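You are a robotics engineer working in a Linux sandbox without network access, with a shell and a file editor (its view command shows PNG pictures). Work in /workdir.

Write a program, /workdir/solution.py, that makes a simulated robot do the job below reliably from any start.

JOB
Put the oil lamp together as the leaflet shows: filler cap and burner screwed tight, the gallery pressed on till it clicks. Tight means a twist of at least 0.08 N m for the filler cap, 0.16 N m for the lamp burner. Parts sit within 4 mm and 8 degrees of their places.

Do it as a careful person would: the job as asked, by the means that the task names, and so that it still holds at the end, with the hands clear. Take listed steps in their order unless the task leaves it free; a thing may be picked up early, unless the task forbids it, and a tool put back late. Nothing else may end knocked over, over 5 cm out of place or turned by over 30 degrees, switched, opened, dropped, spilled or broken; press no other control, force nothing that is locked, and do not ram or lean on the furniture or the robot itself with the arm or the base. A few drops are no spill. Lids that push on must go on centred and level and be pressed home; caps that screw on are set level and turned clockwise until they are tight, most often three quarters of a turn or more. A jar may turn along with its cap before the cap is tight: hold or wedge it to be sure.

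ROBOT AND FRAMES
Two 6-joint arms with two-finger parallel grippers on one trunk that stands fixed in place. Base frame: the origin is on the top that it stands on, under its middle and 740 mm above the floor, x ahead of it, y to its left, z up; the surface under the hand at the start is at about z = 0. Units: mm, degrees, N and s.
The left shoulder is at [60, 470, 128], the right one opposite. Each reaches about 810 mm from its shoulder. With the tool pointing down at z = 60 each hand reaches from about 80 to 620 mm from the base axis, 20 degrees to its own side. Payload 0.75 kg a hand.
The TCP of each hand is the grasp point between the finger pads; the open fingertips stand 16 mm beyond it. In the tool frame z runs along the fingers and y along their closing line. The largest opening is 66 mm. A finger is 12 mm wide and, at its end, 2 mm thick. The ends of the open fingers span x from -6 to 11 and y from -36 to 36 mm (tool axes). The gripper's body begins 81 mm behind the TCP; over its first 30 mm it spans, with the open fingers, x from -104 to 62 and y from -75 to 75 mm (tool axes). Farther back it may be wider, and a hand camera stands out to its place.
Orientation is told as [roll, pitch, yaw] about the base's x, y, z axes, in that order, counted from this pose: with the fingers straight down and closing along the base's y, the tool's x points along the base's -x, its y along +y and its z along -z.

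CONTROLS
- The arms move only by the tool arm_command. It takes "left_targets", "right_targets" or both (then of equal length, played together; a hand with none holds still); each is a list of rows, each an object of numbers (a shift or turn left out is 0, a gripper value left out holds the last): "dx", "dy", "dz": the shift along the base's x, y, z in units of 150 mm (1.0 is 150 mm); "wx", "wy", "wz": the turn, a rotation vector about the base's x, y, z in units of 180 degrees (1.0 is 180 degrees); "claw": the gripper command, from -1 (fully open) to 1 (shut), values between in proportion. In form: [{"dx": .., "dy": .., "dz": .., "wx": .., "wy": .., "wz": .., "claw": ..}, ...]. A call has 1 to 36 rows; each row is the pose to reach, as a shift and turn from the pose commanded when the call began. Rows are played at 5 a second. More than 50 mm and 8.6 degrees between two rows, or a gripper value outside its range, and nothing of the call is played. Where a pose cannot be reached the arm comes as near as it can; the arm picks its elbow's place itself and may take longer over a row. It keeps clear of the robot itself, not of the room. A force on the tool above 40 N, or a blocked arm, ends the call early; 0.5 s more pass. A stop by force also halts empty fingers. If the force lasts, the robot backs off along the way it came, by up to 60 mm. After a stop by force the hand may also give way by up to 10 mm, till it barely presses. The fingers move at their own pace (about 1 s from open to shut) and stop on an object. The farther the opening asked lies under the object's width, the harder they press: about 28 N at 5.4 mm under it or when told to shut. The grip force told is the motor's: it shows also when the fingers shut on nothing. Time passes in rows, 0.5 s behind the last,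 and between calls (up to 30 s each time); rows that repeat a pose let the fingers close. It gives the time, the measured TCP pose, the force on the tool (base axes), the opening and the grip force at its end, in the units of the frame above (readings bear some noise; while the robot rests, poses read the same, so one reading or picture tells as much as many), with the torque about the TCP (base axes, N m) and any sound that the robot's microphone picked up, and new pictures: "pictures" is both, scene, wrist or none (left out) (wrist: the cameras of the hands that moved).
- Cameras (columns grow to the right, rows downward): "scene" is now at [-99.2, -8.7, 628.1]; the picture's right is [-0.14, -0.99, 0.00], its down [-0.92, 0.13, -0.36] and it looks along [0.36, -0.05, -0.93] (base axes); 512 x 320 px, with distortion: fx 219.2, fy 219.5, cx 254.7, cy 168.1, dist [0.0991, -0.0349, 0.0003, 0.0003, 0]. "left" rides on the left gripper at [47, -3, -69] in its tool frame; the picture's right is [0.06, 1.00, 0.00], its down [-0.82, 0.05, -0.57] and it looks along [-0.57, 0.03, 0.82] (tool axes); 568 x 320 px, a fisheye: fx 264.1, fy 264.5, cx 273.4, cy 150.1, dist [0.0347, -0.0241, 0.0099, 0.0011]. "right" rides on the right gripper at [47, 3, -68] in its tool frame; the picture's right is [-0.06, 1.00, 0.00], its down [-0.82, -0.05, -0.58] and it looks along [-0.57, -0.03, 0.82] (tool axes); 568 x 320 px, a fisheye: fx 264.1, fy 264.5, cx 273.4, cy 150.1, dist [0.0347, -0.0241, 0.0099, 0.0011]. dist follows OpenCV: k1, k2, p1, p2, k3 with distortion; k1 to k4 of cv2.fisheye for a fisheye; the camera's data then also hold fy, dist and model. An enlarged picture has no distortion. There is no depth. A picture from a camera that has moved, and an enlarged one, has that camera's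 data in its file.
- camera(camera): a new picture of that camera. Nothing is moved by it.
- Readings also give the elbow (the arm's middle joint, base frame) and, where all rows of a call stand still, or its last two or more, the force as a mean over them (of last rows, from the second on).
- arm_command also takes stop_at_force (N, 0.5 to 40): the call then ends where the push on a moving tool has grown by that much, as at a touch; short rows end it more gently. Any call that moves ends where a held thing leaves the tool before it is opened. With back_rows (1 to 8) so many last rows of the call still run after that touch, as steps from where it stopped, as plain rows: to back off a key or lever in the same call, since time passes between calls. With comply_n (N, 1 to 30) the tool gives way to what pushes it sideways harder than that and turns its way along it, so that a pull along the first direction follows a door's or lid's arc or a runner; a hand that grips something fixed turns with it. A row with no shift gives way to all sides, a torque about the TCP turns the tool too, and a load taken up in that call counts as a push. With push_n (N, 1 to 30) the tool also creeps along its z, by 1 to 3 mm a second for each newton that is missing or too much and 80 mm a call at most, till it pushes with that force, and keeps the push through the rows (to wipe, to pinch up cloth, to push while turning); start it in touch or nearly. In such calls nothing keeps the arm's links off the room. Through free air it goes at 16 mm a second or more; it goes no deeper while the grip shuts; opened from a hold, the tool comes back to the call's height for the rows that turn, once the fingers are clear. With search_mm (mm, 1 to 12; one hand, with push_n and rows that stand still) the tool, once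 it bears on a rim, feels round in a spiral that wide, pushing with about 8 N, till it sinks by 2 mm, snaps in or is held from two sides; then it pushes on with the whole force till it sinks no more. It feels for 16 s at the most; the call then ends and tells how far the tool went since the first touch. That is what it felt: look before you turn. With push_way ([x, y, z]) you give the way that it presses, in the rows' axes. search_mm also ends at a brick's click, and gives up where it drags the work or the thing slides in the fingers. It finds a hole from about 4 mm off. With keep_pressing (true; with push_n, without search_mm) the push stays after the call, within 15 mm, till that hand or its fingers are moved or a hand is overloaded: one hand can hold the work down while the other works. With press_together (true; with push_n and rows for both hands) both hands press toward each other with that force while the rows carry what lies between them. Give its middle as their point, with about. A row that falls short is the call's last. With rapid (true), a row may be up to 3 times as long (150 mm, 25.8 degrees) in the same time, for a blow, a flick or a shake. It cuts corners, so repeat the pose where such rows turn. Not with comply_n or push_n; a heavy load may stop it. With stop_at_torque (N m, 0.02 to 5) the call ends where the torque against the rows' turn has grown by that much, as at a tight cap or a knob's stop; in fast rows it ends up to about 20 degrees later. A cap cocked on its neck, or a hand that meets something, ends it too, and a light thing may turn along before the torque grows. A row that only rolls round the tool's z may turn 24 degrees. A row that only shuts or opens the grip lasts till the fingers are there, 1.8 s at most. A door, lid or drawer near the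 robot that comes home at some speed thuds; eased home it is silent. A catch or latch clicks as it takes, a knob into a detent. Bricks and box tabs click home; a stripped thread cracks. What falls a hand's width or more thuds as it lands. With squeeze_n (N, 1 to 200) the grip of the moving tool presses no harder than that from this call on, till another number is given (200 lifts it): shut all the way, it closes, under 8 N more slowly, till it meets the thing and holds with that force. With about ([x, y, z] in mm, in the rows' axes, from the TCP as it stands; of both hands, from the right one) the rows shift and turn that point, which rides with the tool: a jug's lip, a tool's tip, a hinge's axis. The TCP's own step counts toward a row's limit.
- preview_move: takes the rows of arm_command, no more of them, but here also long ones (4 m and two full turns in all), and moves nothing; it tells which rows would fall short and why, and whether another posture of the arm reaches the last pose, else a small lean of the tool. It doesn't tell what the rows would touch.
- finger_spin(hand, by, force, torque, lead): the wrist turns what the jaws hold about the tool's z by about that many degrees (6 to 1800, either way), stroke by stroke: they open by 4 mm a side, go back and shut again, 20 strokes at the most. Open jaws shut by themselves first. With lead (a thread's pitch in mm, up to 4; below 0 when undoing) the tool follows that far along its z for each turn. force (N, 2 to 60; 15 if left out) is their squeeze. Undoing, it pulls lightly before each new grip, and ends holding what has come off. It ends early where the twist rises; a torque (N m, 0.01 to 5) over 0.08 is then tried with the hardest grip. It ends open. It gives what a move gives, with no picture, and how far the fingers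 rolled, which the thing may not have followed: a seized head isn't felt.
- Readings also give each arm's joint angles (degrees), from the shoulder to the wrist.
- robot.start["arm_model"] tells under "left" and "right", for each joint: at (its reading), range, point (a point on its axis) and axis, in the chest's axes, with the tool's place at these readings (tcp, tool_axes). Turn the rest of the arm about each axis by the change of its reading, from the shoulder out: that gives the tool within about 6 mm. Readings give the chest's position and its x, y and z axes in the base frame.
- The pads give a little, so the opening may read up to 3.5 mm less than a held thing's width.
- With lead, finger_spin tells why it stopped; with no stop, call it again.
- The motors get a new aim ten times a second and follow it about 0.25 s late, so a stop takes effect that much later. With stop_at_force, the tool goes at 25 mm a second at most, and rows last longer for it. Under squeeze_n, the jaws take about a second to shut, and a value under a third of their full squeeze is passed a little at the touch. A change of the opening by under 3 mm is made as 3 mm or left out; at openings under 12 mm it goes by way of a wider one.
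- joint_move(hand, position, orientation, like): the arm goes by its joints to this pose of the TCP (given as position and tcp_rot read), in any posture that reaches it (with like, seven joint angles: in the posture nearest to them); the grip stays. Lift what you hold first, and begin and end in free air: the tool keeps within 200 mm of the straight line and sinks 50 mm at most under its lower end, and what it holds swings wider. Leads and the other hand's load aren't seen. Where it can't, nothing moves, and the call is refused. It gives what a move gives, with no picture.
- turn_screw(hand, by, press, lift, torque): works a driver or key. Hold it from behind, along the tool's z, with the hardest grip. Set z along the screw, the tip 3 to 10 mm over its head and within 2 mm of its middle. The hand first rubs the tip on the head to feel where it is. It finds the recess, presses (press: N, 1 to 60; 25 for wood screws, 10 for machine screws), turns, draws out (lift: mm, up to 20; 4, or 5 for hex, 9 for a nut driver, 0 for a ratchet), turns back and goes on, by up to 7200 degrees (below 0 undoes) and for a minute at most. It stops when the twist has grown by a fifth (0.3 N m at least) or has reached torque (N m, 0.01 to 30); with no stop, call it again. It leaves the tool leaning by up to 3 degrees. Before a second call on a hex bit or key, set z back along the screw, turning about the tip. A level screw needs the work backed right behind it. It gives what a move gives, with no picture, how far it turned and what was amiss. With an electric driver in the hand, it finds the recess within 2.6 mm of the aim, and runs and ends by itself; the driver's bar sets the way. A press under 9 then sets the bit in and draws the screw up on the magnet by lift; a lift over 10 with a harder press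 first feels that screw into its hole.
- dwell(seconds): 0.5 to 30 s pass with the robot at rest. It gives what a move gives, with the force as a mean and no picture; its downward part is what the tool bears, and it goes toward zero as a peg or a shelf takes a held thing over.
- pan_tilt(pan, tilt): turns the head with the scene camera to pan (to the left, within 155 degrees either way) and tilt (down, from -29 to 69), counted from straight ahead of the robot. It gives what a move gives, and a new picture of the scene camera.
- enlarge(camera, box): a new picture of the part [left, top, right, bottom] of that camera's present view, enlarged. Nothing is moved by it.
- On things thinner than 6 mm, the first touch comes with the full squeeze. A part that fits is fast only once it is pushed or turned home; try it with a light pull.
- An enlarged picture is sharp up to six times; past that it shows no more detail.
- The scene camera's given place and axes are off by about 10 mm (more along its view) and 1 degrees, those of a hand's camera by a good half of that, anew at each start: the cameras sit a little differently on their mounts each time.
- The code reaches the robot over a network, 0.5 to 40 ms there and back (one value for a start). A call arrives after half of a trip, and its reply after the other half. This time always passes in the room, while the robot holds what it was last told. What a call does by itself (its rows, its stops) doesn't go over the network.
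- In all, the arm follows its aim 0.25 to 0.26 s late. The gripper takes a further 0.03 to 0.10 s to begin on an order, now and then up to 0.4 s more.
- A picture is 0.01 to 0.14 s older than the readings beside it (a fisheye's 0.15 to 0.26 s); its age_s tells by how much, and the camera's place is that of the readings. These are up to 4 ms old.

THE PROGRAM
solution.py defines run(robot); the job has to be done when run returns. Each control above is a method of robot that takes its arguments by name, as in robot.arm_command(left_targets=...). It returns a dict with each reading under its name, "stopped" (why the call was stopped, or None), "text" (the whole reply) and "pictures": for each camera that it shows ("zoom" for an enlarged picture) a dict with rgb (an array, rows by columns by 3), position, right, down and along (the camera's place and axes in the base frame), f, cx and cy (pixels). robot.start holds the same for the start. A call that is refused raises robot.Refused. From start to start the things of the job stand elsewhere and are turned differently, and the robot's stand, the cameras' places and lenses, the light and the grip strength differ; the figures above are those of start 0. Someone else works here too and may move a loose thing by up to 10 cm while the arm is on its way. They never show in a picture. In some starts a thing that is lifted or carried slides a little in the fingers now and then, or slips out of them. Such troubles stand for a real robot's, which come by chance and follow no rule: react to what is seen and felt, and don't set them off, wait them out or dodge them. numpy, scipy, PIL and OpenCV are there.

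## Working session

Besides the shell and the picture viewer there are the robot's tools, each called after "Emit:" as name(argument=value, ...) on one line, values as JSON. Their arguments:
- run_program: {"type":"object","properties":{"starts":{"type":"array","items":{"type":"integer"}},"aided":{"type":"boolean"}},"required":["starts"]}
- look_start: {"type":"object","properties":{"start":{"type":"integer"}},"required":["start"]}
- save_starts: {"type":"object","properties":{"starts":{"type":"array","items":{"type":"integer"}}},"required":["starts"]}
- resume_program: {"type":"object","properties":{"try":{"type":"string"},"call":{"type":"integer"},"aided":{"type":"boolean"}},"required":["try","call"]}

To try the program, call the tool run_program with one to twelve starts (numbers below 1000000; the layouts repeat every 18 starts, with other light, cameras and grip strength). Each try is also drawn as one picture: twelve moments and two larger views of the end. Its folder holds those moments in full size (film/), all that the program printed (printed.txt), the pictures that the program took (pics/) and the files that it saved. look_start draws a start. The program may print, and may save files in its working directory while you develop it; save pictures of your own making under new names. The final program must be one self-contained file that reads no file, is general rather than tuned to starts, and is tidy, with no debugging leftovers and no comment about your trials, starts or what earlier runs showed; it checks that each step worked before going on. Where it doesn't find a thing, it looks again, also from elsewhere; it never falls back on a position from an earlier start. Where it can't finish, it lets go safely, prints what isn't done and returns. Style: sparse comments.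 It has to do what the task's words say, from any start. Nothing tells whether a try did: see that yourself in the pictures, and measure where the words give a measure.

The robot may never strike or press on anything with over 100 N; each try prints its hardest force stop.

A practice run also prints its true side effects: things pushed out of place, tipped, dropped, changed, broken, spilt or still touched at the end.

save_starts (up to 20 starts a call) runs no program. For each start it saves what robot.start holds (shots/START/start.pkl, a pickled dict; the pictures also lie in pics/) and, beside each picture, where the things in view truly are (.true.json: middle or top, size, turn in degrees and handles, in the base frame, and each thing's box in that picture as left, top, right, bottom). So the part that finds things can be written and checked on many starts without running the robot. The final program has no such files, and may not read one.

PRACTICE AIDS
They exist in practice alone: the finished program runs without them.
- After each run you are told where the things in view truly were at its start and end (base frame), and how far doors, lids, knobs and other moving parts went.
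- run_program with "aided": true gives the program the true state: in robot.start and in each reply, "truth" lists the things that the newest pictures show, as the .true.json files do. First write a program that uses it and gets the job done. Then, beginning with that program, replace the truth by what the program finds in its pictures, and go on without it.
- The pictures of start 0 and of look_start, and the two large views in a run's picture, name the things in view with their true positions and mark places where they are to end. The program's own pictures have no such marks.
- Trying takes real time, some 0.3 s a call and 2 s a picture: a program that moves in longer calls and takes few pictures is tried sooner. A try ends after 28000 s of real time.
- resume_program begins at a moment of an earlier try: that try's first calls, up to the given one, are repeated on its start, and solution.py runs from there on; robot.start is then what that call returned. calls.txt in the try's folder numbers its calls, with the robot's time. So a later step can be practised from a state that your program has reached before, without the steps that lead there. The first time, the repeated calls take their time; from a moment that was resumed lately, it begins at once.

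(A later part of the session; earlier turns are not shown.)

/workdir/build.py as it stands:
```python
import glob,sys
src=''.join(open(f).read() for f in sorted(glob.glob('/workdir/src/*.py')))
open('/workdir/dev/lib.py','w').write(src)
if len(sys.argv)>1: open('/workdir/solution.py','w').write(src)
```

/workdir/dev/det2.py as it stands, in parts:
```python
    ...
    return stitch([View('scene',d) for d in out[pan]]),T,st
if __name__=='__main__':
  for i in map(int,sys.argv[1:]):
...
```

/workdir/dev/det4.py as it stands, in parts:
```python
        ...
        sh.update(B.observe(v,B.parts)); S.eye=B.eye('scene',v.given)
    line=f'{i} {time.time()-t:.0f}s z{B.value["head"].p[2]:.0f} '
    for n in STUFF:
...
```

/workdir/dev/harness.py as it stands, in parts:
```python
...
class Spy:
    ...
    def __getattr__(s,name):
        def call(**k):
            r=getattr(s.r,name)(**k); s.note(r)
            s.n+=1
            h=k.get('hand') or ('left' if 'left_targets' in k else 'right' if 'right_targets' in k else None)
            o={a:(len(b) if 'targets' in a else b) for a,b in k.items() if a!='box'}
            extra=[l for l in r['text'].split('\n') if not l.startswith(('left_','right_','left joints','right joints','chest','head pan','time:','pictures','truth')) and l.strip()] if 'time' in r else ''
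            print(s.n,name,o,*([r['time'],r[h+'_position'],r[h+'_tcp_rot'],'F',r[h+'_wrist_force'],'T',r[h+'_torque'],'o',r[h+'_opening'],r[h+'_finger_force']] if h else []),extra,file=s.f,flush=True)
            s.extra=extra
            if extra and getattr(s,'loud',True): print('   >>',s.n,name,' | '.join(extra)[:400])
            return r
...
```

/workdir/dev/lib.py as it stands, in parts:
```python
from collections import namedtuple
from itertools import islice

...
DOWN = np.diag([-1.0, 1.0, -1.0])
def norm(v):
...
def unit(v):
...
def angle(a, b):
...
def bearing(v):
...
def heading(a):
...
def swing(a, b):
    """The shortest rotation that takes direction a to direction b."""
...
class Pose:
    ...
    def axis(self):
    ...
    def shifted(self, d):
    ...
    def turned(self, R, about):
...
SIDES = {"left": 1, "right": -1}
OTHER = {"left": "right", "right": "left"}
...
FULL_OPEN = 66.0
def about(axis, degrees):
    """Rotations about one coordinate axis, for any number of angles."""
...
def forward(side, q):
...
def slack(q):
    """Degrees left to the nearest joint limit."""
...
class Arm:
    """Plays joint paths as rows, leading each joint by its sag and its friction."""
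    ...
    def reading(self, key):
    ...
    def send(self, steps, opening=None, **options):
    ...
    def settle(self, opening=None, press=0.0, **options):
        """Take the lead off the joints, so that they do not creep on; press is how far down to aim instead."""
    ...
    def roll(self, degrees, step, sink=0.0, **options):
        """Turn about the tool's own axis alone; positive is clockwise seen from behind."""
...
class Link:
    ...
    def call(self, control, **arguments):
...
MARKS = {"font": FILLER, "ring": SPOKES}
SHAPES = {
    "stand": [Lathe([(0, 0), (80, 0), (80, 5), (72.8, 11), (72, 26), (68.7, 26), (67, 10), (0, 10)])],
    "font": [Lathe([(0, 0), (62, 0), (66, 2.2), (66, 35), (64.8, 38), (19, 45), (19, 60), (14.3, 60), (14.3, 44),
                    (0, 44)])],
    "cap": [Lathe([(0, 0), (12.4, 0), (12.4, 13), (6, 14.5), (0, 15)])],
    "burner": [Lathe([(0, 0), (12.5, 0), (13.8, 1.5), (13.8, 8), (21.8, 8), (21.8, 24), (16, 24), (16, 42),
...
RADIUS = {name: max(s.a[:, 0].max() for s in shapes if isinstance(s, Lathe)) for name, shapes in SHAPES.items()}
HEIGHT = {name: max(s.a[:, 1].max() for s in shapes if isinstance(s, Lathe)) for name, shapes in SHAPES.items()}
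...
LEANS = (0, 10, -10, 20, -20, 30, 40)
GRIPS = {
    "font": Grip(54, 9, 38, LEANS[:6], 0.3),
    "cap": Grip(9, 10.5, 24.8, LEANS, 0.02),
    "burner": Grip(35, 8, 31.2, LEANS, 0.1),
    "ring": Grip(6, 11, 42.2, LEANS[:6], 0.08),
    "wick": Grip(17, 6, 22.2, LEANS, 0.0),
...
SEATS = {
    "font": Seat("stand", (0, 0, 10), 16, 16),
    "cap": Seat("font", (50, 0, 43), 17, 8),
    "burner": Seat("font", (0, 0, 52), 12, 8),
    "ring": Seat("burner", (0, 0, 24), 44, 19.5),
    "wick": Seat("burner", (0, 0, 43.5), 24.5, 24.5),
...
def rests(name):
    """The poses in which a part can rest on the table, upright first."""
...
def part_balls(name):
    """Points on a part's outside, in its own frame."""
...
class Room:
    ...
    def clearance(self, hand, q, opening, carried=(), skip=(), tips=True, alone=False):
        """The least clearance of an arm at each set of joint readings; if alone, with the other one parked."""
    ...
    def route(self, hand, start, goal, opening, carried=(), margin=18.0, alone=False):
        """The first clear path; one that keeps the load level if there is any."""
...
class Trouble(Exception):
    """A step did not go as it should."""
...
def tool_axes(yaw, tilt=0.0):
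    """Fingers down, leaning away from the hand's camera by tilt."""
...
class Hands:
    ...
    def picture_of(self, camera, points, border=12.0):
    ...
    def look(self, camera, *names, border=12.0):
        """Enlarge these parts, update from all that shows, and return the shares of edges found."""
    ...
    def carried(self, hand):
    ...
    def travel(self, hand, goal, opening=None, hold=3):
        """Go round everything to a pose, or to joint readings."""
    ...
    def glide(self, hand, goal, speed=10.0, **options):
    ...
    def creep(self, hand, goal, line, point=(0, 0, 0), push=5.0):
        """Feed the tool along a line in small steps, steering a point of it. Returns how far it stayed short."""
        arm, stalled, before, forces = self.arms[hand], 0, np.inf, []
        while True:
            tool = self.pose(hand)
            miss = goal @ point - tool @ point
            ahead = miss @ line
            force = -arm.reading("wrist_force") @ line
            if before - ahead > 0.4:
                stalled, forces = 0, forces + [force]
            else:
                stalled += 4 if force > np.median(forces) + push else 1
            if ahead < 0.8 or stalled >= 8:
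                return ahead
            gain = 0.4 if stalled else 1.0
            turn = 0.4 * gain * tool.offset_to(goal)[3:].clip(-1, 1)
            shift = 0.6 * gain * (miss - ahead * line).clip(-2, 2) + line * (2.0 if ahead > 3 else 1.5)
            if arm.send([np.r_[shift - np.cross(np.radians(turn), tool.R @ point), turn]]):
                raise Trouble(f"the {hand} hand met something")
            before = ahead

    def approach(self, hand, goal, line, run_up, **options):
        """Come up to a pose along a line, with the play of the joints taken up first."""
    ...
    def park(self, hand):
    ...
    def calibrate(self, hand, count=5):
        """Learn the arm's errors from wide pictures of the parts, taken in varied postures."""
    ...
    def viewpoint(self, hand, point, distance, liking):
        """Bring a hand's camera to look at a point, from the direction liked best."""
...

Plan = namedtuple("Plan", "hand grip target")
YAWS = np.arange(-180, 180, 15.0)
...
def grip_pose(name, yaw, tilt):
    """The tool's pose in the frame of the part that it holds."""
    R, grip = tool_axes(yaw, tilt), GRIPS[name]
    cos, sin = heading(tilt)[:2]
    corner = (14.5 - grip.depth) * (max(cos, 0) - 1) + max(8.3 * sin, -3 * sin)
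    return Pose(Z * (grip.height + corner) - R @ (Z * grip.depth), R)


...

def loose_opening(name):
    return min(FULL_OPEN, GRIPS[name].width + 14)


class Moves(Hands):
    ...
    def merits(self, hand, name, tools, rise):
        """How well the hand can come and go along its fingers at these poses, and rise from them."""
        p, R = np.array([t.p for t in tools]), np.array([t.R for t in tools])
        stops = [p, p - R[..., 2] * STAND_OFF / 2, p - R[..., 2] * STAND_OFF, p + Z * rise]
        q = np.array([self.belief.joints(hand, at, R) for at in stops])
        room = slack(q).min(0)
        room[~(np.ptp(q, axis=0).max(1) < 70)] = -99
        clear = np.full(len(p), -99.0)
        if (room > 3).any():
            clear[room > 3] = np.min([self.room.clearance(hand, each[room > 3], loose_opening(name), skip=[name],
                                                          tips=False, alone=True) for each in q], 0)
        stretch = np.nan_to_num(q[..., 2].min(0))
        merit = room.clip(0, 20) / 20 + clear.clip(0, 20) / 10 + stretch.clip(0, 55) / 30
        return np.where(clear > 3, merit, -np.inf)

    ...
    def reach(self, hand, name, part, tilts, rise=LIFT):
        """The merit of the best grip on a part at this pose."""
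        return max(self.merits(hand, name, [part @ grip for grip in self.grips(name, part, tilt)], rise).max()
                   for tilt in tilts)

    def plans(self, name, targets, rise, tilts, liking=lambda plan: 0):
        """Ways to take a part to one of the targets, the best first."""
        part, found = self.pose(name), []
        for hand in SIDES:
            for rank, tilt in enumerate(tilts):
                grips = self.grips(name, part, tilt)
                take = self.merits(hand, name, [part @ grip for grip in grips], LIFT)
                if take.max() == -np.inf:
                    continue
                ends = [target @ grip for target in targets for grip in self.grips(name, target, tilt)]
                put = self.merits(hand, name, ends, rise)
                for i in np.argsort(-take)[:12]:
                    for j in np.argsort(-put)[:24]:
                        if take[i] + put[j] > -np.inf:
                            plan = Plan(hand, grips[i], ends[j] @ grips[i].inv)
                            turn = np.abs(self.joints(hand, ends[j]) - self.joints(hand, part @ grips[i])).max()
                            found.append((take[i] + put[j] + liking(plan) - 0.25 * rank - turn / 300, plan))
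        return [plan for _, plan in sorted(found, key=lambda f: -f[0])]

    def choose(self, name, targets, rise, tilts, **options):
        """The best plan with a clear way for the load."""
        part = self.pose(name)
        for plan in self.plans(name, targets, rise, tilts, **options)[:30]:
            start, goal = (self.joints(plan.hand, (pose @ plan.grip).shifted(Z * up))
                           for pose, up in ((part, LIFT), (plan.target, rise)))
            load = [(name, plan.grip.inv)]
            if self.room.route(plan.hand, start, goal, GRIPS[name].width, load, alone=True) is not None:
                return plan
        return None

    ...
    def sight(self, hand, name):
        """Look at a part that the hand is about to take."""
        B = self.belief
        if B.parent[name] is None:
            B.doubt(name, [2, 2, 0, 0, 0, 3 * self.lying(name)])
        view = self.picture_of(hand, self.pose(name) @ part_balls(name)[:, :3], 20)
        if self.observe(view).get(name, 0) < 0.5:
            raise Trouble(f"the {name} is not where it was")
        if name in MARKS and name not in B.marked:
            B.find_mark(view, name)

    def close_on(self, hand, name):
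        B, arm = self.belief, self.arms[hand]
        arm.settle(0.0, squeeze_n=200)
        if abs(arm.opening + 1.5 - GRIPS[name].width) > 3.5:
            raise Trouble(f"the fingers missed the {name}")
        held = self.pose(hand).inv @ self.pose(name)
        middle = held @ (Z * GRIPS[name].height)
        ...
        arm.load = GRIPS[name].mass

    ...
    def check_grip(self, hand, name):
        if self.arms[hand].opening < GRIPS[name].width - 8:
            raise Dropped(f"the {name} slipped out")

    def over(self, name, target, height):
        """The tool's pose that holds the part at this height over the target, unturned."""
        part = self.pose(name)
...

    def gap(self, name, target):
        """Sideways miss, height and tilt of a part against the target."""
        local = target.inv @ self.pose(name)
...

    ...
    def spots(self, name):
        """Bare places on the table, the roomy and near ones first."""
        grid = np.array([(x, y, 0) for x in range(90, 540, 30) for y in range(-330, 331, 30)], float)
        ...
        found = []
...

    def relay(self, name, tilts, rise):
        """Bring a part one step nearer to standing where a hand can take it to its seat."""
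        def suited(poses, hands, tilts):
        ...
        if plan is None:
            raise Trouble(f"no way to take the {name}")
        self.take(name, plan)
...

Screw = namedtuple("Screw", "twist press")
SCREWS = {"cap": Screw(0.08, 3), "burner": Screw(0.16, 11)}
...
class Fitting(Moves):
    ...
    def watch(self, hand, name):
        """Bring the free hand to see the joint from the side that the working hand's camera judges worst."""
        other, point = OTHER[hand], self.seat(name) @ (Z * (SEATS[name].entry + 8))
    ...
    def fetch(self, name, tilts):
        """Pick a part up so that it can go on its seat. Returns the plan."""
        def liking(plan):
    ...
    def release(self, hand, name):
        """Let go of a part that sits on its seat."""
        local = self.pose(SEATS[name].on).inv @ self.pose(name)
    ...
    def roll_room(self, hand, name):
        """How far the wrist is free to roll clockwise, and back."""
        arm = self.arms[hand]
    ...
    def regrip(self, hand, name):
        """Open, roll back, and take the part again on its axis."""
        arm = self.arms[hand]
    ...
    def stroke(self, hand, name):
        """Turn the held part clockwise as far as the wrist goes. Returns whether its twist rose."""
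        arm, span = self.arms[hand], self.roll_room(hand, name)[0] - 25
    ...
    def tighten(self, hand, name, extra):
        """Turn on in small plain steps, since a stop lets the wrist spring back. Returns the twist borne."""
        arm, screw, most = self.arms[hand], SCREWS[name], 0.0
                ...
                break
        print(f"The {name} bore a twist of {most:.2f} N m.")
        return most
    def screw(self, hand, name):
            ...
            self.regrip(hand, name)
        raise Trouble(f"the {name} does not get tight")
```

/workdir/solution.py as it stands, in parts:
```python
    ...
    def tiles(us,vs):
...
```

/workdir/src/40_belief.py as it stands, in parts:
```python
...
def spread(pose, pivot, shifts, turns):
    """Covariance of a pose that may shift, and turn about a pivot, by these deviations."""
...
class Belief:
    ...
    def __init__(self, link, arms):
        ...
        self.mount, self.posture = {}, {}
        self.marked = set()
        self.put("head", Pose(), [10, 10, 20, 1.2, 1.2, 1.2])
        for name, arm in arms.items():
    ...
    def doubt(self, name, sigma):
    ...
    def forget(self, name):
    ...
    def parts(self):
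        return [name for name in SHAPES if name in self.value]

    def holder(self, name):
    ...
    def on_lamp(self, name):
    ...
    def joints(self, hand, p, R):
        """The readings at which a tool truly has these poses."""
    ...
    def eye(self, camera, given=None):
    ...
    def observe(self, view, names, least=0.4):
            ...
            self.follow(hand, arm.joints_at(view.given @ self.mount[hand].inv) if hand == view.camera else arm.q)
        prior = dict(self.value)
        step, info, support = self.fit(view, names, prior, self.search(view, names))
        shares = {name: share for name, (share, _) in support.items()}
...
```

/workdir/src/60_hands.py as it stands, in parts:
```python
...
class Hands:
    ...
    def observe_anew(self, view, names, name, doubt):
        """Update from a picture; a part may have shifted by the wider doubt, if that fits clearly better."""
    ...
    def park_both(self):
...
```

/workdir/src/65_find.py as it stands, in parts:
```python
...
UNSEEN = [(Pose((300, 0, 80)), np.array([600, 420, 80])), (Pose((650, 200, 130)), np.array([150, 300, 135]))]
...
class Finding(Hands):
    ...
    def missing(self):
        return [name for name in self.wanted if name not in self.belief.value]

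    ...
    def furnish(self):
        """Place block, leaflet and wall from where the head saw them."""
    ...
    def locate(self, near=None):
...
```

```bash
cd /workdir && python3 - <<'EOF'
def sub(path,a,b,n=1):
    s=open(path).read(); assert s.count(a)>=1,(path,a); open(path,'w').write(s.replace(a,b,n))
sub('src/65_find.py','for name in self.wanted if','for name in SHAPES if')
sub('src/40_belief.py','        self.marked = set()\n','        self.marked, self.ignored = set(), set()\n')
sub('src/40_belief.py','        prior = dict(self.value)\n        step, info','        prior, names = dict(self.value), [name for name in names if name not in self.ignored]\n        step, info')
EOF
cat > src/70_moves.py <<'EOF'


# ---------------------------------------------------------------- picking up and putting down

Plan = namedtuple("Plan", "hand grip target")
YAWS = np.arange(-180, 180, 15.0)
STAND_OFF, LIFT = 55.0, 30.0
RAISING_TILTS = (66, 62, 70, 58, 50, 44, -44, -50, -54)


def grip_pose(name, yaw, tilt):
    """The tool's pose in the frame of the part that it holds."""
    R, grip = tool_axes(yaw, tilt), GRIPS[name]
    cos, sin = heading(tilt)[:2]
    corner = (14.5 - grip.depth) * (max(cos, 0) - 1) + max(8.3 * sin, -3 * sin)
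    return Pose(Z * (grip.height + corner) - R @ (Z * grip.depth), R)


def backed(tool, distance):
    return tool.shifted(-distance * tool.axis)


def loose_opening(name):
    return min(FULL_OPEN, GRIPS[name].width + 14) if name in GRIPS else 0.0


def spun(pose):
    return [pose @ Pose(R=about(2, yaw)) for yaw in YAWS]


def indifferent(plan):
    return 0.0


class Moves(Finding):
    def seat(self, name):
        return self.pose(SEATS[name].on) @ Pose(SEATS[name].at)

    def lying(self, name):
        return angle(self.pose(name).axis, Z) > 30

    def merits(self, hand, name, tools, rise):
        """How well the hand can come and go along its fingers at these poses, and rise from them."""
        p, R = np.array([t.p for t in tools]), np.array([t.R for t in tools])
        stops = [p, p - R[..., 2] * STAND_OFF / 2, p - R[..., 2] * STAND_OFF, p + Z * rise]
        q = np.array([self.belief.joints(hand, at, R) for at in stops])
        room = slack(q).min(0)
        room[~(np.ptp(q, axis=0).max(1) < 70)] = -99
        clear = np.full(len(p), -99.0)
        if (room > 3).any():
            clear[room > 3] = np.min([self.room.clearance(hand, each[room > 3], loose_opening(name), skip=[name],
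                                                          tips=False, alone=True) for each in q], 0)
        stretch = np.nan_to_num(q[..., 2].min(0))
        merit = room.clip(0, 20) / 20 + clear.clip(0, 20) / 10 + stretch.clip(0, 55) / 30
        return np.where(clear > 3, merit, -np.inf)

    def grips(self, name, part, tilt):
        yaws = np.arange(-180, 180, 60.0) if name == "ring" else YAWS
        if angle(part.axis, Z) > 30:
            yaws = bearing(part.R.T @ Z) + np.array([0, 180])
        return [grip_pose(name, yaw, tilt) for yaw in yaws]

    def reach(self, hand, name, part, tilts, rise=LIFT):
        """The merit of the best grip on a part at this pose."""
        return max(self.merits(hand, name, [part @ grip for grip in self.grips(name, part, tilt)], rise).max()
                   for tilt in tilts)

    def handiest(self, name, grips, liking=indifferent):
        """The hand, and the one of these poses on a part, that suit best."""
        part, found = self.pose(name), []
        for hand, arm in self.arms.items():
            for grip, merit in zip(grips, self.merits(hand, name, [part @ grip for grip in grips], 0)):
                if merit > -np.inf:
                    plan = Plan(hand, grip, part)
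                    found.append((merit + liking(plan) - np.abs(self.joints(hand, part @ grip) - arm.q).max() / 300, plan))
        if not found:
            raise Trouble(f"no way to reach the {name}")
        return max(found, key=lambda f: f[0])[1]

    def plans(self, name, targets, rise, tilts, liking):
        """Ways to take a part to one of the targets, the best first."""
        part, found = self.pose(name), []
        for hand in SIDES if targets else ():
            for rank, tilt in enumerate(tilts):
                grips = self.grips(name, part, tilt)
                take = self.merits(hand, name, [part @ grip for grip in grips], LIFT)
                if take.max() == -np.inf:
                    continue
                ends = [target @ grip for target in targets for grip in self.grips(name, target, tilt)]
                put = self.merits(hand, name, ends, rise)
                starts = {i: self.joints(hand, part @ grips[i]) for i in np.argsort(-take)[:12] if take[i] > -np.inf}
                goals = {j: self.joints(hand, ends[j]) for j in np.argsort(-put)[:24] if put[j] > -np.inf}
                for i, j in product(starts, goals):
                    plan = Plan(hand, grips[i], ends[j] @ grips[i].inv)
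                    turn = np.abs(goals[j] - starts[i]).max()
                    found.append((take[i] + put[j] + liking(plan) - 0.25 * rank - turn / 300, plan))
        return [plan for _, plan in sorted(found, key=lambda f: -f[0])]

    def choose(self, name, targets, rise, tilts, liking=indifferent):
        """The best plan with a clear way for the load."""
        part = self.pose(name)
        for plan in self.plans(name, targets, rise, tilts, liking)[:30]:
            start, goal = (self.joints(plan.hand, (pose @ plan.grip).shifted(Z * up))
                           for pose, up in ((part, LIFT), (plan.target, rise)))
            load = [(name, plan.grip.inv)]
            if self.room.route(plan.hand, start, goal, GRIPS[name].width, load, alone=True) is not None:
                return plan
        return None

    def sight(self, hand, name):
        """Look at a part that the hand is about to touch."""
        B, before = self.belief, self.pose(name)
        loose, turn = "stand" if B.on_lamp(name) else name, 3 * self.lying(name)
        B.doubt(loose, [1, 1, 0, 0, 0, 0] if B.on_lamp(name) else [2, 2, 0, 0, 0, turn])
        view = self.picture_of(hand, before @ part_balls(name)[:, :3], 20)
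        if self.observe_anew(view, B.parts, name, [14, 14, 0, 0, 0, 4 * turn]).get(name, 0) < 0.45:
            if not B.on_lamp(name):
                B.forget(name)
            raise Trouble(f"the {name} is not where it was")
        if norm(self.pose(name).p - before.p) > 12:
            raise Trouble(f"the {name} has shifted")

    def reach_for(self, name, plan, opening, run_up=18):
        """Bring the hand to a short way before its place on a part. Returns that place."""
        hand = plan.hand
        self.park(OTHER[hand])
        self.travel(hand, backed(self.pose(name) @ plan.grip, STAND_OFF), FULL_OPEN)
        if not self.belief.on_lamp(name) and self.refresh():
            raise Trouble("things have been moved")
        self.sight(hand, name)
        goal = self.pose(name) @ plan.grip
        self.approach(hand, goal, goal.axis, run_up, opening=opening)
        self.sight(hand, name)
        return self.pose(name) @ plan.grip

    def close_on(self, hand, name):
        B, arm = self.belief, self.arms[hand]
        arm.settle(0.0, squeeze_n=200)
        if abs(arm.opening + 1.5 - GRIPS[name].width) > 3.5:
            raise Trouble(f"the fingers missed the {name}")
        self.origin = self.pose(name)
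        held = self.pose(hand).inv @ self.origin
        middle = held @ (Z * GRIPS[name].height)
        held = held.turned(swing(held.axis, held.axis * [1, 0, 1]), middle).shifted(-middle * Y)
        B.put(name, held, spread(held, middle, [0.8, 0.4, 0.8], [0.6, 0.8, 0.8]), hand)

    def grasp(self, name, plan):
        goal = self.reach_for(name, plan, loose_opening(name))
        if self.creep(plan.hand, goal, goal.axis) > 4:
            raise Trouble(f"the fingers caught on the way to the {name}")
        self.close_on(plan.hand, name)

    def take(self, name, plan):
        self.grasp(name, plan)
        self.arms[plan.hand].load = GRIPS[name].mass
        self.glide(plan.hand, self.pose(plan.hand).shifted(Z * LIFT), 8)
        self.check_grip(plan.hand, name)

    def grips_still(self, hand, name):
        return self.arms[hand].opening > GRIPS[name].width - 8

    def check_grip(self, hand, name):
        if not self.grips_still(hand, name):
            raise Trouble(f"the {name} slipped out")

    def look_at_held(self, view, name, names):
        """Update from a picture, allowing for the part having slid or swung in the fingers."""
        B = self.belief
        held = B.value[name]
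        pinch = held @ (Z * GRIPS[name].height)
        B.doubt(name, spread(held, pinch, [0.8, 0.2, 0.8], [0.4, 1.5, 0.4]))
        return self.observe_anew(view, names, name, spread(held, pinch, [4, 0.4, 4], [1, 7, 1])).get(name, 0)

    def carry(self, name, targets, rise, liking=indifferent):
        """Carry a held part to hover over the target that suits its grip best. Returns that target."""
        hand, grip = self.belief.parent[name], self.belief.value[name].inv
        arm = self.arms[hand]
        goals = [self.joints(hand, (target @ grip).shifted(Z * rise)) for target in targets]
        merit = self.merits(hand, name, [target @ grip for target in targets], rise)
        for i in np.flatnonzero(merit > -np.inf):
            merit[i] += liking(Plan(hand, grip, targets[i])) - np.abs(goals[i] - arm.q).max() / 300
        for i in np.argsort(-merit)[:min(12, (merit > -np.inf).sum())]:
            if self.room.route(hand, arm.q, goals[i], arm.opening, self.carried(hand)) is not None:
                self.travel(hand, goals[i])
                self.check_grip(hand, name)
                return targets[i]
        raise Trouble(f"no way to carry the {name}")

    def over(self, name, target, height):
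        """The tool's pose that holds the part at this height over the target, unturned."""
        part = self.pose(name)
        return Pose(target.p + Z * height, swing(part.axis, target.axis) @ part.R) @ self.belief.value[name].inv

    def gap(self, name, target):
        """Sideways miss, height and tilt of a part against the target."""
        local = target.inv @ self.pose(name)
        return norm(local.p[:2]), local.p[2], angle(local.axis, Z)

    def let_go(self, hand, name):
        self.arms[hand].settle(loose_opening(name))
        self.arms[hand].load = 0.0

    def back_off(self, hand):
        self.glide(hand, backed(self.pose(hand), STAND_OFF), 8)

    def set_down(self, name, targets):
        B, hand = self.belief, self.belief.parent[name]
        target = self.carry(name, targets, LIFT)
        self.look_at_held(self.picture_of(hand, self.pose(name) @ part_balls(name)[:, :3]), name, B.parts)
        self.approach(hand, self.over(name, target, 0), -Z, 8)
        self.creep(hand, self.over(name, target, -2.5), -Z, B.value[name].p)
        self.check_grip(hand, name)
        pose = self.pose(name)
        self.let_go(hand, name)
        B.put(name, Pose(np.r_[pose.p[:2], target.p[2]], swing(pose.axis, target.axis) @ pose.R),
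              [2, 2, 0.5, 1, 1, 4] if self.lying(name) else [1.5, 1.5, 0.01, 0.01, 0.01, 2])
        self.back_off(hand)

    def spots(self, name):
        """Bare places on the table, the roomy and near ones first."""
        grid = np.array([(x, y, 0) for x in range(90, 540, 30) for y in range(-330, 331, 30)], float)
        free = self.room.free(grid, name) - RADIUS[name]
        order = np.argsort(np.linalg.norm(grid - self.pose(name).p, axis=1) / 12 - free.clip(0, 70))
        found = []
        for spot in grid[order[free[order] > 25]]:
            if all(norm(spot - other) > 50 for other in found):
                found.append(spot)
        return found

    def put_aside(self, name):
        """Stand a held part on the table, or else put it back where it was taken from."""
        try:
            self.set_down(name, [pose for spot in self.spots(name)[:8] for pose in spun(Pose(spot))])
        except Trouble:
            if not self.belief.holder(name) or not self.grips_still(self.belief.holder(name), name):
                raise
            self.set_down(name, [self.origin])

    def relay(self, name, tilts, rise):
        """Bring a part one step nearer to standing where a hand can take it to its seat."""
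        def suited(poses, hands, tilts):
            good = (pose for pose in poses if any(self.reach(hand, name, pose, tilts) > 3 for hand in hands))
            return list(islice(good, 12))

        part, spots = self.pose(name), self.spots(name)
        hands = [hand for hand in SIDES if self.reach(hand, name, self.seat(name), tilts, rise) > -np.inf]
        if not hands:
            raise Trouble(f"no hand reaches the {name}'s place")
        targets = suited(map(Pose, spots), hands, tilts[:1])
        plan = self.choose(name, targets, LIFT, RAISING_TILTS if self.lying(name) else LEANS)
        if plan is None and self.lying(name):
            middle = part @ (Z * GRIPS[name].height) * [1, 1, 0]
            poses = (part.turned(about(2, yaw), middle).shifted(spot - middle) for spot in spots for yaw in YAWS[::2])
            plan = self.choose(name, suited(poses, SIDES, RAISING_TILTS[:1]), LIFT,
                               angle(part.axis, Z) - np.array([10, 0, 20, -10, 30]))
        if plan is None:
            raise Trouble(f"no way to take the {name}")
        self.take(name, plan)
        self.set_down(name, spun(plan.target) if plan.target.axis[2] > 0.99 else [plan.target])
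EOF
cat > src/75_fit.py <<'EOF'


# ---------------------------------------------------------------- fitting and screwing

Screw = namedtuple("Screw", "twist press")
SCREWS = {"cap": Screw(0.08, 3), "burner": Screw(0.16, 11)}
WRIST_DRAG = 0.05
FINGERTIP = np.array([3.5, 0, 14.5])


class Fitting(Moves):
    def span(self, hand, point):
        return norm((point - self.belief.value[hand + " base"].p)[:2])

    def liking(self, name):
        """What else speaks for a plan: room to turn a screw, or a filler that is easy to get at."""
        def winding(plan):
            return min(SIDES[plan.hand] * self.joints(plan.hand, plan.target @ plan.grip)[5], 0) / 100

        def filler(plan):
            at = plan.target @ np.array(SEATS["cap"].at)
            return -min(max(self.span(hand, at), 460) / 30 + detour[hand] for hand in SIDES)

        if name == "font":
            detour = {hand: 2 * (self.reach(hand, "cap", self.pose("cap"), (0,)) == -np.inf) for hand in SIDES}
            return filler
        return winding if name in SCREWS else indifferent

    def fetch(self, name):
        """Pick a part up so that it can go on its seat."""
        tilts, rise = (0,) if name in SCREWS else GRIPS[name].tilts, SEATS[name].clear + 20
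        for _ in range(4):
            self.refresh()
            if name in MARKS:
                self.mark(name)
            plan = None if self.lying(name) else self.choose(name, [self.seat(name)], rise, tilts, self.liking(name))
            if plan is not None:
                return self.take(name, plan)
            self.relay(name, tilts, rise)
        raise Trouble(f"no way to take the {name}")

    def look_at_joint(self, camera, name):
        """Enlarge the place where a part meets its seat. Returns the share of the part's edges found."""
        B, part, seat = self.belief, self.pose(name), self.seat(name)
        radius = 30 if name == "ring" else RADIUS[name]
        rim = np.array([radius * heading(a) for a in range(0, 360, 30)])
        points = np.vstack([part @ rim, part @ (rim + Z * min(HEIGHT[name], 60)), seat @ (rim - Z * 5)])
        B.doubt("stand", [0.3, 0.3, 0, 0, 0, 0])
        if B.on_lamp("font"):
            B.doubt("font", [0.3, 0.3, 0, 0, 0, 0.3])
        view, names = self.picture_of(camera, points, 14), [n for n in B.parts if n == name or B.on_lamp(n)]
        if B.holder(name):
            return self.look_at_held(view, name, names)
        return self.observe(view, names).get(name, 0)

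    def watch(self, hand, name):
        """Bring the free hand to see the joint from the side that the working hand's camera judges worst."""
        other, point = OTHER[hand], self.seat(name) @ (Z * (SEATS[name].entry + 8))
        ray = unit((point - self.eye(hand).p) * [1, 1, 0])
        return self.viewpoint(other, point, 140 + RADIUS[name], lambda s: s[:, 2] + np.abs(np.cross(s, ray)[:, 2]))

    def insert(self, name):
        """Carry a held part over its seat, measure from two sides how it stands there, and lower it."""
        hand, seat = self.belief.parent[name], SEATS[name]
        self.park(OTHER[hand])
        self.carry(name, spun(self.seat(name)), seat.clear + 20, self.liking(name))
        self.look_at_joint(hand, name)
        cameras = (hand, OTHER[hand]) if self.watch(hand, name) else (hand,)

        def measure():
            self.check_grip(hand, name)
            if max([self.look_at_joint(camera, name) for camera in cameras]) < 0.4:
                raise Trouble(f"cannot make out the {name} in the fingers")

        for height in sorted({seat.clear, seat.entry}, reverse=True):
            self.approach(hand, self.over(name, self.seat(name), height), -Z, 12)
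            measure()
        self.creep(hand, self.over(name, self.seat(name), -3), -Z, self.belief.value[name].p)
        measure()
        if self.gap(name, self.seat(name))[1] > seat.rest:
            raise Trouble(f"the {name} caught on the way down")

    def release(self, hand, name):
        """Let go of a part that sits on its seat."""
        local = self.pose(SEATS[name].on).inv @ self.pose(name)
        self.let_go(hand, name)
        at = np.r_[SEATS[name].at[:2], local.p[2]]
        self.belief.put(name, Pose(at, swing(local.axis, Z) @ local.R), [0.2, 0.2, 1, 0.3, 0.3, 1], SEATS[name].on)

    def twist(self, hand):
        return -float(self.arms[hand].reading("torque") @ self.arms[hand].pose.axis)

    def roll_room(self, hand, name):
        """How far the wrist is free to roll clockwise, and back."""
        arm = self.arms[hand]
        room = []
        for way in (-arm.side, arm.side):
            q = arm.q + np.arange(5, 350, 5.0)[:, None] * way * np.eye(6)[5]
            free = (np.abs(q[:, 5]) < 167) & (
                self.room.clearance(hand, q, loose_opening(name), skip=[name], tips=False) > 3)
            room.append(5.0 * np.argmin(free))
        return room

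    def regrip(self, hand, name):
        """Open, roll back, and take the part again on its axis."""
        arm = self.arms[hand]
        self.release(hand, name)
        self.park(OTHER[hand])
        back = self.roll_room(hand, name)[1]
        for _ in range(2 if back else 0):
            arm.roll(-back / 2, 20)
        grip = grip_pose(name, bearing(-(self.pose(name).inv @ self.pose(hand)).R[:, 0]), 0)
        self.approach(hand, self.pose(name) @ grip, -Z, 8)
        if self.look_at_joint(hand, name) < 0.35:
            raise Trouble(f"the {name} is not on its thread")
        self.creep(hand, self.pose(name) @ grip, -Z)
        self.close_on(hand, name)

    def press(self, hand, force):
        arm = self.arms[hand]
        for _ in range(14):
            missing = force - arm.reading("wrist_force")[2]
            if missing < 0:
                return
            arm.send([np.r_[-Z * np.clip(missing / 3, 1, 4), 0, 0, 0]])

    def stroke(self, hand, name):
        """Turn the held part clockwise as far as the wrist goes. Returns whether its twist rose."""
        arm, span = self.arms[hand], self.roll_room(hand, name)[0] - 25
        for _ in range(2 if span > 0 else 0):
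            self.press(hand, SCREWS[name].press)
            stopped = arm.roll(span / 2, 8, stop_at_torque=0.12)
            if stopped:
                return "torque" in stopped
        return False

    def tighten(self, hand, name, extra):
        """Turn on in small plain steps, since a stop lets the wrist spring back. Returns the twist borne."""
        arm, screw, most = self.arms[hand], SCREWS[name], 0.0
        self.press(hand, screw.press + extra)
        start = arm.pose.p
        for _ in range(5):
            arm.roll(5, 2.5)
            self.link.call("dwell", seconds=0.5)
            most = max(most, self.twist(hand) - WRIST_DRAG)
            if most > screw.twist + 0.07 or norm((arm.pose.p - start)[:2]) > 2.5:
                break
        print(f"The {name} bore a twist of {most:.2f} N m.")
        return most

    def screw(self, name):
        """Screw a part on, till it has borne its twist in two grips running. Returns the hand."""
        B = self.belief
        if not B.holder(name):
            self.grasp(name, self.handiest(name, self.grips(name, self.pose(name), 0), self.liking(name)))
        hand, firm, weak = B.parent[name], 0, 0
        self.arms[hand].load = 0.0
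        if name == "burner":
            B.ignored.add("cap")
            B.marked.discard("font")
        try:
            if angle(self.pose(hand).axis, -Z) > 3 or norm(B.value[name].p[:2]) > 2.5:
                self.regrip(hand, name)
            for _ in range(16):
                if firm or self.stroke(hand, name):
                    bore = self.tighten(hand, name, min(2 * weak, 6)) > 1.1 * SCREWS[name].twist
                    firm, weak = (firm + 1, weak) if bore else (0, weak + 1)
                if firm == 2:
                    return hand
                self.regrip(hand, name)
            raise Trouble(f"the {name} does not get tight")
        finally:
            if B.holder(name):
                self.release(hand, name)

    def snap(self, name):
        """Press the gallery down by its inner shoulder with both fingertips, till it clicks. Returns the hand."""
        shoulder = Z * SEATS["chimney"].at[2]
        grips = [Pose(shoulder - R @ FINGERTIP, R) for yaw in YAWS for tilt in (0, 12) for R in [tool_axes(yaw, tilt)]]
        plan = self.handiest(name, grips, lambda plan: -angle(plan.grip.axis, -Z) / 15)
        hand, arm = plan.hand, self.arms[plan.hand]
        goal = self.reach_for(name, plan, 27.5, 34)
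        if self.creep(hand, goal.shifted(-3 * Z), -Z, FINGERTIP) > 7:
            raise Trouble(f"the fingertips caught on the way into the {name}")
        for _ in range(16):
            if "snap" in self.link.heard or arm.reading("wrist_force")[2] > 36 or arm.send([np.r_[-3 * Z, 0, 0, 0]]):
                break
        arm.settle()
        return hand
EOF
cat > src/80_job.py <<'EOF'


# ---------------------------------------------------------------- the job

UPRIGHT_REACH = 550.0


class Job(Fitting):
    def get_bearings(self):
        """Find the parts, and learn from them how arms and cameras truly stand."""
        self.room.furniture = UNSEEN
        self.park_both()
        for pan in (0, 25, -25):
            if len(self.missing) > 2 or "leaflet" not in self.landmarks:
                self.identify(self.overview(pan), ["burner"])
        if len(self.belief.parts) < 4:
            raise Trouble("cannot find the parts")
        for hand in SIDES:
            self.park(OTHER[hand])
            self.calibrate(hand)
            self.furnish()
        self.locate()

    def draw_stand_near(self):
        """Screwing needs an upright hand over the lamp; if none reaches that far, draw the stand a little nearer."""
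        def far(point):
            return min(self.span(hand, point) for hand in SIDES)

        self.refresh()
        stand = self.pose("stand")
        spots = np.array([stand.p + r * heading(a) for r in (0, 20, 30, 40) for a in YAWS])
        goal = min(spots[self.room.free(spots, "stand") > RADIUS["stand"] + 10], key=far, default=stand.p)
        if far(stand.p) < UPRIGHT_REACH or far(goal) > far(stand.p) - 10:
            return
        way = unit(goal - stand.p)
        hooks = [stand.inv @ Pose(stand.p + 48 * way + 30 * Z, tool_axes(bearing(way) + yaw)) for yaw in (90, -90)]
        plan = self.handiest("stand", hooks)
        hand, hook = plan.hand, self.reach_for("stand", plan, 0.0)
        self.creep(hand, hook, -Z)
        self.creep(hand, hook.shifted(goal - stand.p + 14 * way), way, push=15)
        self.belief.value["stand"] = Pose(goal, stand.R)
        self.belief.doubt("stand", [6, 6, 0, 0, 0, 0])
        self.glide(hand, self.pose(hand).shifted(-8 * way), 4)
        self.back_off(hand)
        self.look("scene", "stand")

    def check_seat(self, hand, name):
        """See that a part which has been let go sits in its place."""
        B, seat = self.belief, SEATS[name]
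        placed = Pose(seat.at, B.value[name].R)
        B.put(name, placed, [0.7, 0.7, 1.5, 1.5, 1.5, 1], seat.on)
        view = self.picture_of(hand, self.pose(name) @ part_balls(name)[:, :3], 20)
        names = [n for n in B.parts if B.on_lamp(n)]
        share = self.observe_anew(view, names, name, [4, 4, 8, 5, 5, 0]).get(name, 0)
        miss, height, tilt = self.gap(name, self.seat(name))
        if share < 0.4:
            B.forget(name)
            raise Trouble(f"the {name} is not on the lamp")
        if miss > 3 or abs(height) > 3 or tilt > 6:
            B.put(name, self.pose(name), [1, 1, 1, 2, 2, 1])
            raise Trouble(f"the {name} sits {miss:.0f} mm aside, {height:.0f} mm high and {tilt:.0f} degrees askew")
        B.put(name, placed, [0.3, 0.3, 0.3, 0.2, 0.2, 1], seat.on)

    def attempt(self, name, holds):
        """Take a part on from wherever it has got to."""
        B = self.belief
        self.locate(self.last_seen)
        if holds >= 2:
            self.put_aside(name)
        if B.parent[name] is None:
            self.fetch(name)
        hand = B.holder(name)
        if hand:
            self.link.heard = ""
            self.insert(name)
            if name not in SCREWS:
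                self.release(hand, name)
                self.back_off(hand)
        if name in SCREWS:
            hand = self.screw(name)
            self.back_off(hand)
        if name == "gallery" and "snap" not in self.link.heard:
            hand = self.snap(name)
            self.back_off(hand)
            if "snap" not in self.link.heard:
                raise Trouble("the gallery did not click")
        self.check_seat(hand or "scene", name)

    def withdraw(self, hand):
        """Get a hand out of a tight place: up with what it holds, else open and back along its fingers."""
        B, arm = self.belief, self.arms[hand]
        arm.settle()
        for name, _ in self.carried(hand):
            if self.grips_still(hand, name):
                miss, height, _ = self.gap(name, self.seat(name))
                rise = SEATS[name].clear + 15 - height if miss < 30 else LIFT - self.pose(name).p[2]
                if rise > 2:
                    self.glide(hand, self.pose(hand).shifted(Z * rise), 6)
                return
            self.last_seen = self.pose(name).p * [1, 1, 0]
            B.forget(name)
            arm.load = 0.0
        if arm.reading("finger_force") > 5:
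            arm.settle(min(FULL_OPEN, arm.opening + 16))
        if self.room.clearance(hand, arm.q, arm.opening)[0] < 20 or self.pose(hand).p[2] < 60:
            self.back_off(hand)

    def recover(self):
        for hand in SIDES:
            try:
                self.withdraw(hand)
            except Trouble as trouble:
                print(f"The {hand} hand could not draw back: {trouble}.")

    def persist(self, step, tries):
        for left in reversed(range(tries)):
            try:
                return step()
            except Trouble as trouble:
                if not left:
                    raise
                print(f"Trying again: {trouble}.")
                self.recover()

    def mount(self, name):
        holds, self.last_seen = 0, None

        def step():
            nonlocal holds
            holds = holds % 2 + 1 if name in self.belief.value and self.belief.holder(name) else 0
            self.attempt(name, holds)

        self.persist(step, 8)
        print(f"The {name} is on.")

    def leave(self):
        """Put down whatever is held, and take the hands away."""
        self.recover()
        for hand in SIDES:
            for name, _ in self.carried(hand):
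                try:
                    self.put_aside(name)
                except Trouble as trouble:
                    print(f"The {name} could not be put aside: {trouble}.")
        self.persist(self.park_both, 2)

    def assemble(self):
        left = list(SEATS)
        try:
            self.persist(self.get_bearings, 2)
            self.persist(self.draw_stand_near, 3)
            while left:
                self.mount(left[0])
                left.pop(0)
        except Trouble as trouble:
            print(f"Giving up: {trouble}.")
        finally:
            print(f"Not put on: {', '.join(left)}." if left else "The lamp is put together.")
            try:
                self.leave()
            except Trouble as trouble:
                print(f"The hands could not be taken away: {trouble}.")


def run(robot):
    Job(robot).assemble()
EOF
sed -i 's/from itertools import islice/from itertools import islice, product/' src/10_geom.py
python3 build.py && cat > dev/fake.py <<'EOF'
"""Kinematic stand-in: checks planning on the layouts, no pictures."""
import sys,json,glob; sys.path.insert(0,'/workdir/dev')
from harness import *
import lib
class Robot:
    class Refused(Exception): pass
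    def __init__(s,i): s.start=pickle.load(open(f'/workdir/shots/{i}/start.pkl','rb'))
def setq(a,q):
    p=forward(a.side,q); S=a.link.state
    S[a.name+'_position']=p.p+a.shoulder; S[a.name+'_tcp_rot']=Rotation.from_matrix(p.R@DOWN).as_euler('xyz',degrees=True)
    S[a.name+'_joint angles']=np.insert(q,2,0); a.aim=p
def fplay(a,path,hold=2,opening=None,**k):
    setq(a,path[-1]); a.link.rows+=len(path)
    if opening is not None: a.link.state[a.name+'_opening']=opening
def fsettle(a,opening=None,**k):
    if opening is not None: a.link.state[a.name+'_opening']=opening
def froll(a,deg,step,**k):
    q=a.q; q[5]-=a.side*deg; setq(a,q)
Arm.play=fplay; Arm.settle=fsettle; Arm.roll=froll; Arm.send=lambda *a,**k:None
class Fake(Job):
    def __init__(s,i,rng=None,shift=0):
        super().__init__(Robot(i)); s.link.rows=0; s.log=[]; s.rng=rng
        T={}
        for f in glob.glob(f'/workdir/runs/03[67]_start{i+18}/tiles.pkl'): T=pickle.load(open(f,'rb'))[1]
        s.T=T
        if rng:
            for h in SIDES:
                s.belief.value[h+' joints']=rng.normal(size=6)*[.3,.4,.4,1.5,2,2]
                s.belief.value[h+' base']=s.belief.value[h+' base'].shifted(rng.normal(size=3)*[6,3,2])
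    def overview(s,pan): return None
    def identify(s,view,tipped):
        T=s.T
        for n in SHAPES:
            t=T[n]
            if t['tilt']<30: s.belief.put(n,Pose(np.r_[t['centre'][:2],0],about(2,t['yaw'])),[1]*6)
            else:
                r=rests(n)[1]; hd=s.rng.uniform(0,360) if s.rng else HEAD.get(int(t['centre'][0]),0); R=about(2,hd); p=Pose(R=R)@r; m=p@(Z*34); s.belief.put(n,p.shifted((np.array(t['centre'])-m)*[1,1,0]),[1]*6)
        s.landmarks={'leaflet':0,'block':0}; s.furnish()
    def landmark(s,n,h):
        c=np.array(s.T[n]['centre'],float)
        return c if n=='block' else np.array([[c[0]-93,c[1]+y,0] for y in (-210,0,220)])
    def picture(s,*a): return None
    def observe(s,v,names=None): return {n:1 for n in s.belief.parts}
    def refresh(s): return False
    def mark(s,n): s.belief.marked.add(n)
    def creep(s,hand,goal,line,point=(0,0,0),push=5):
        s.glide(hand,goal); return 0
    def close_on(s,hand,n):
        s.arms[hand].settle=lambda *a,**k:None; s.link.state[hand+'_opening']=GRIPS[n].width-1.5
        super().close_on(hand,n); del s.arms[hand].settle
    def take(s,n,plan):
        s.log.append(f'{n[:3]}:{plan.hand[0].upper()}{angle(plan.grip.axis,-Z):.0f}'); super().take(n,plan)
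    def watch(s,h,n):
        r=super().watch(h,n); s.log[-1]+='' if r else '(blind)'; return r
    def press(s,*a): pass
    def stroke(s,hand,n):
        sp=s.roll_room(hand,n)[0]-25; s.arms[hand].roll(max(sp,0),8); s.turned=getattr(s,'turned',0)+max(sp,0); s.k=getattr(s,'k',0)+1
        if s.turned>1080: s.log[-1]+=f'x{s.k}e{s.arms[hand].q[2]:.0f}'; s.turned=s.k=0; return True
        return False
    def tighten(s,*a): return 1
    def snap(s,n):
        h=super().snap(n); s.link.heard='snap'; s.log[-1]+=f'+{h[0]}{angle(s.pose(h).axis,-Z):.0f}'; return h
    def check_seat(s,h,n): s.belief.put(n,Pose(SEATS[n].at,s.belief.value[n].R),[.3]*6,SEATS[n].on)
HEAD={}
if __name__=='__main__':
    import io,contextlib
    seed=int(sys.argv[1])
    for i in map(int,sys.argv[2:]):
        t=time.time(); J=Fake(i,np.random.default_rng(seed*100+i)); o=io.StringIO()
        with contextlib.redirect_stdout(o): J.assemble()
        print(i,f'{time.time()-t:.0f}s',J.link.rows,' '.join(J.log),*[l for l in o.getvalue().split('\n') if l and 'is on' not in l and 'put together' not in l][:4],flush=True)
EOF
export OMP_NUM_THREADS=1 OPENBLAS_NUM_THREADS=1; (timeout 550 python3 dev/fake.py 1 0 1 2 3 4 5 6 7 8 > /tmp/f1 2>&1 & timeout 550 python3 dev/fake.py 1 9 10 11 12 13 14 15 16 17 > /tmp/f2 2>&1; wait); cat /tmp/f1 /tmp/f2 | cut -c1-400
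```

```text
0 9s 1737 fon:L0 cap:R0x4e87 bur:R62 bur:R0x5e70 rin:L0 wic:R0 spr:R10 gal:R0+r0 chi:R30 sha:R60
1 14s 1715 fon:L0 cap:R0x5e75 bur:R62 bur:R0x5e50 rin:L0 wic:R10 spr:R10 gal:R10+l0 chi:R30 sha:R60
2 15s 1758 fon:L0 cap:L0x5e103 bur:R62 bur:R0x5e60 rin:L0 wic:L0 spr:L0 gal:R10+l0 chi:R30 sha:R60
3 10s 1674 fon:L0 cap:R0x4e48 bur:R62 bur:L0x5e88 rin:L0 wic:R20 spr:L0 gal:R20+l0 chi:R30 sha:R60
4 9s 1680 fon:L0 cap:R0x5e82 bur:R62 bur:R0x4e60 rin:L10 wic:R10 spr:L10 gal:R10+r0 chi:L30 sha:R60
5 10s 1713 fon:L10 cap:L10 cap:R0x4e88 bur:R62 bur:R0x5e71 rin:L20 wic:R0 spr:L20 gal:R10+r0 chi:R30 sha:R60
6 11s 1805 fon:L0 cap:R0 cap:L0x5e85 bur:R108 bur:L62 bur:L0x5e64 rin:L0 wic:R40 spr:L30 gal:R30+l0 chi:L30 sha:R60
7 10s 1722 fon:L0 cap:R0 cap:L0x5e82 bur:L70 bur:L0x5e60 rin:L10 wic:L30 spr:L10 gal:L40+l0 chi:R40 sha:R60
8 11s 1754 fon:L0 cap:L10 cap:L0x4e87 bur:R98 bur:R62 bur:L0x5e85 rin:L0 wic:R20 spr:L20 gal:L20+l0 chi:L30 sha:R60
9 9s 1735 fon:L0 cap:L0x5e77 bur:R62 bur:L0x4e53 rin:L10 wic:R40 spr:L10 gal:L10+l12 chi:R50 sha:R60
10 6s 512 fon:L0 cap:L0x5e78 Trying again: no way to take the burner. Trying again: no way to take the burner. Trying again: no way to take the burner. Trying again: no way to take the burner.
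11 9s 1735 fon:L20 cap:R0x5e85 bur:L118 bur:R62 bur:R0x4e65 rin:L30 wic:R10 spr:R10 gal:R10+r0 chi:R30 sha:R60
12 5s 531 fon:L20 cap:R0x4e88 Trying again: no way to take the burner. Trying again: no way to take the burner. Trying again: no way to take the burner. Trying again: no way to take the burner.
13 5s 522 fon:L0 cap:L0x5e86 Trying again: no way to take the burner. Trying again: no way to take the burner. Trying again: no way to take the burner. Trying again: no way to take the burner.
14 10s 1594 fon:L0 cap:L0x5e77 bur:R62 bur:R0x4e47 rin:L10 wic:R10 spr:R40 gal:R10+r12 chi:R30 sha:R60
15 12s 1773 fon:L0 cap:R0x4e87 bur:R62 bur:R0x5e74 rin:L0 wic:L0 spr:R0 gal:R0+r0 chi:L30 sha:R60
16 10s 1572 fon:L0 cap:R0x4e92 bur:R0x5e81 rin:L0 wic:R0 spr:R0 gal:R0+r0 chi:R30 sha:R60
17 14s 1790 fon:L0 cap:R0 cap:L0x4e112 bur:R98 bur:L62 bur:L0x5e98 rin:L0 wic:L0 spr:L20 gal:R30+l0 chi:L30 sha:R60
```

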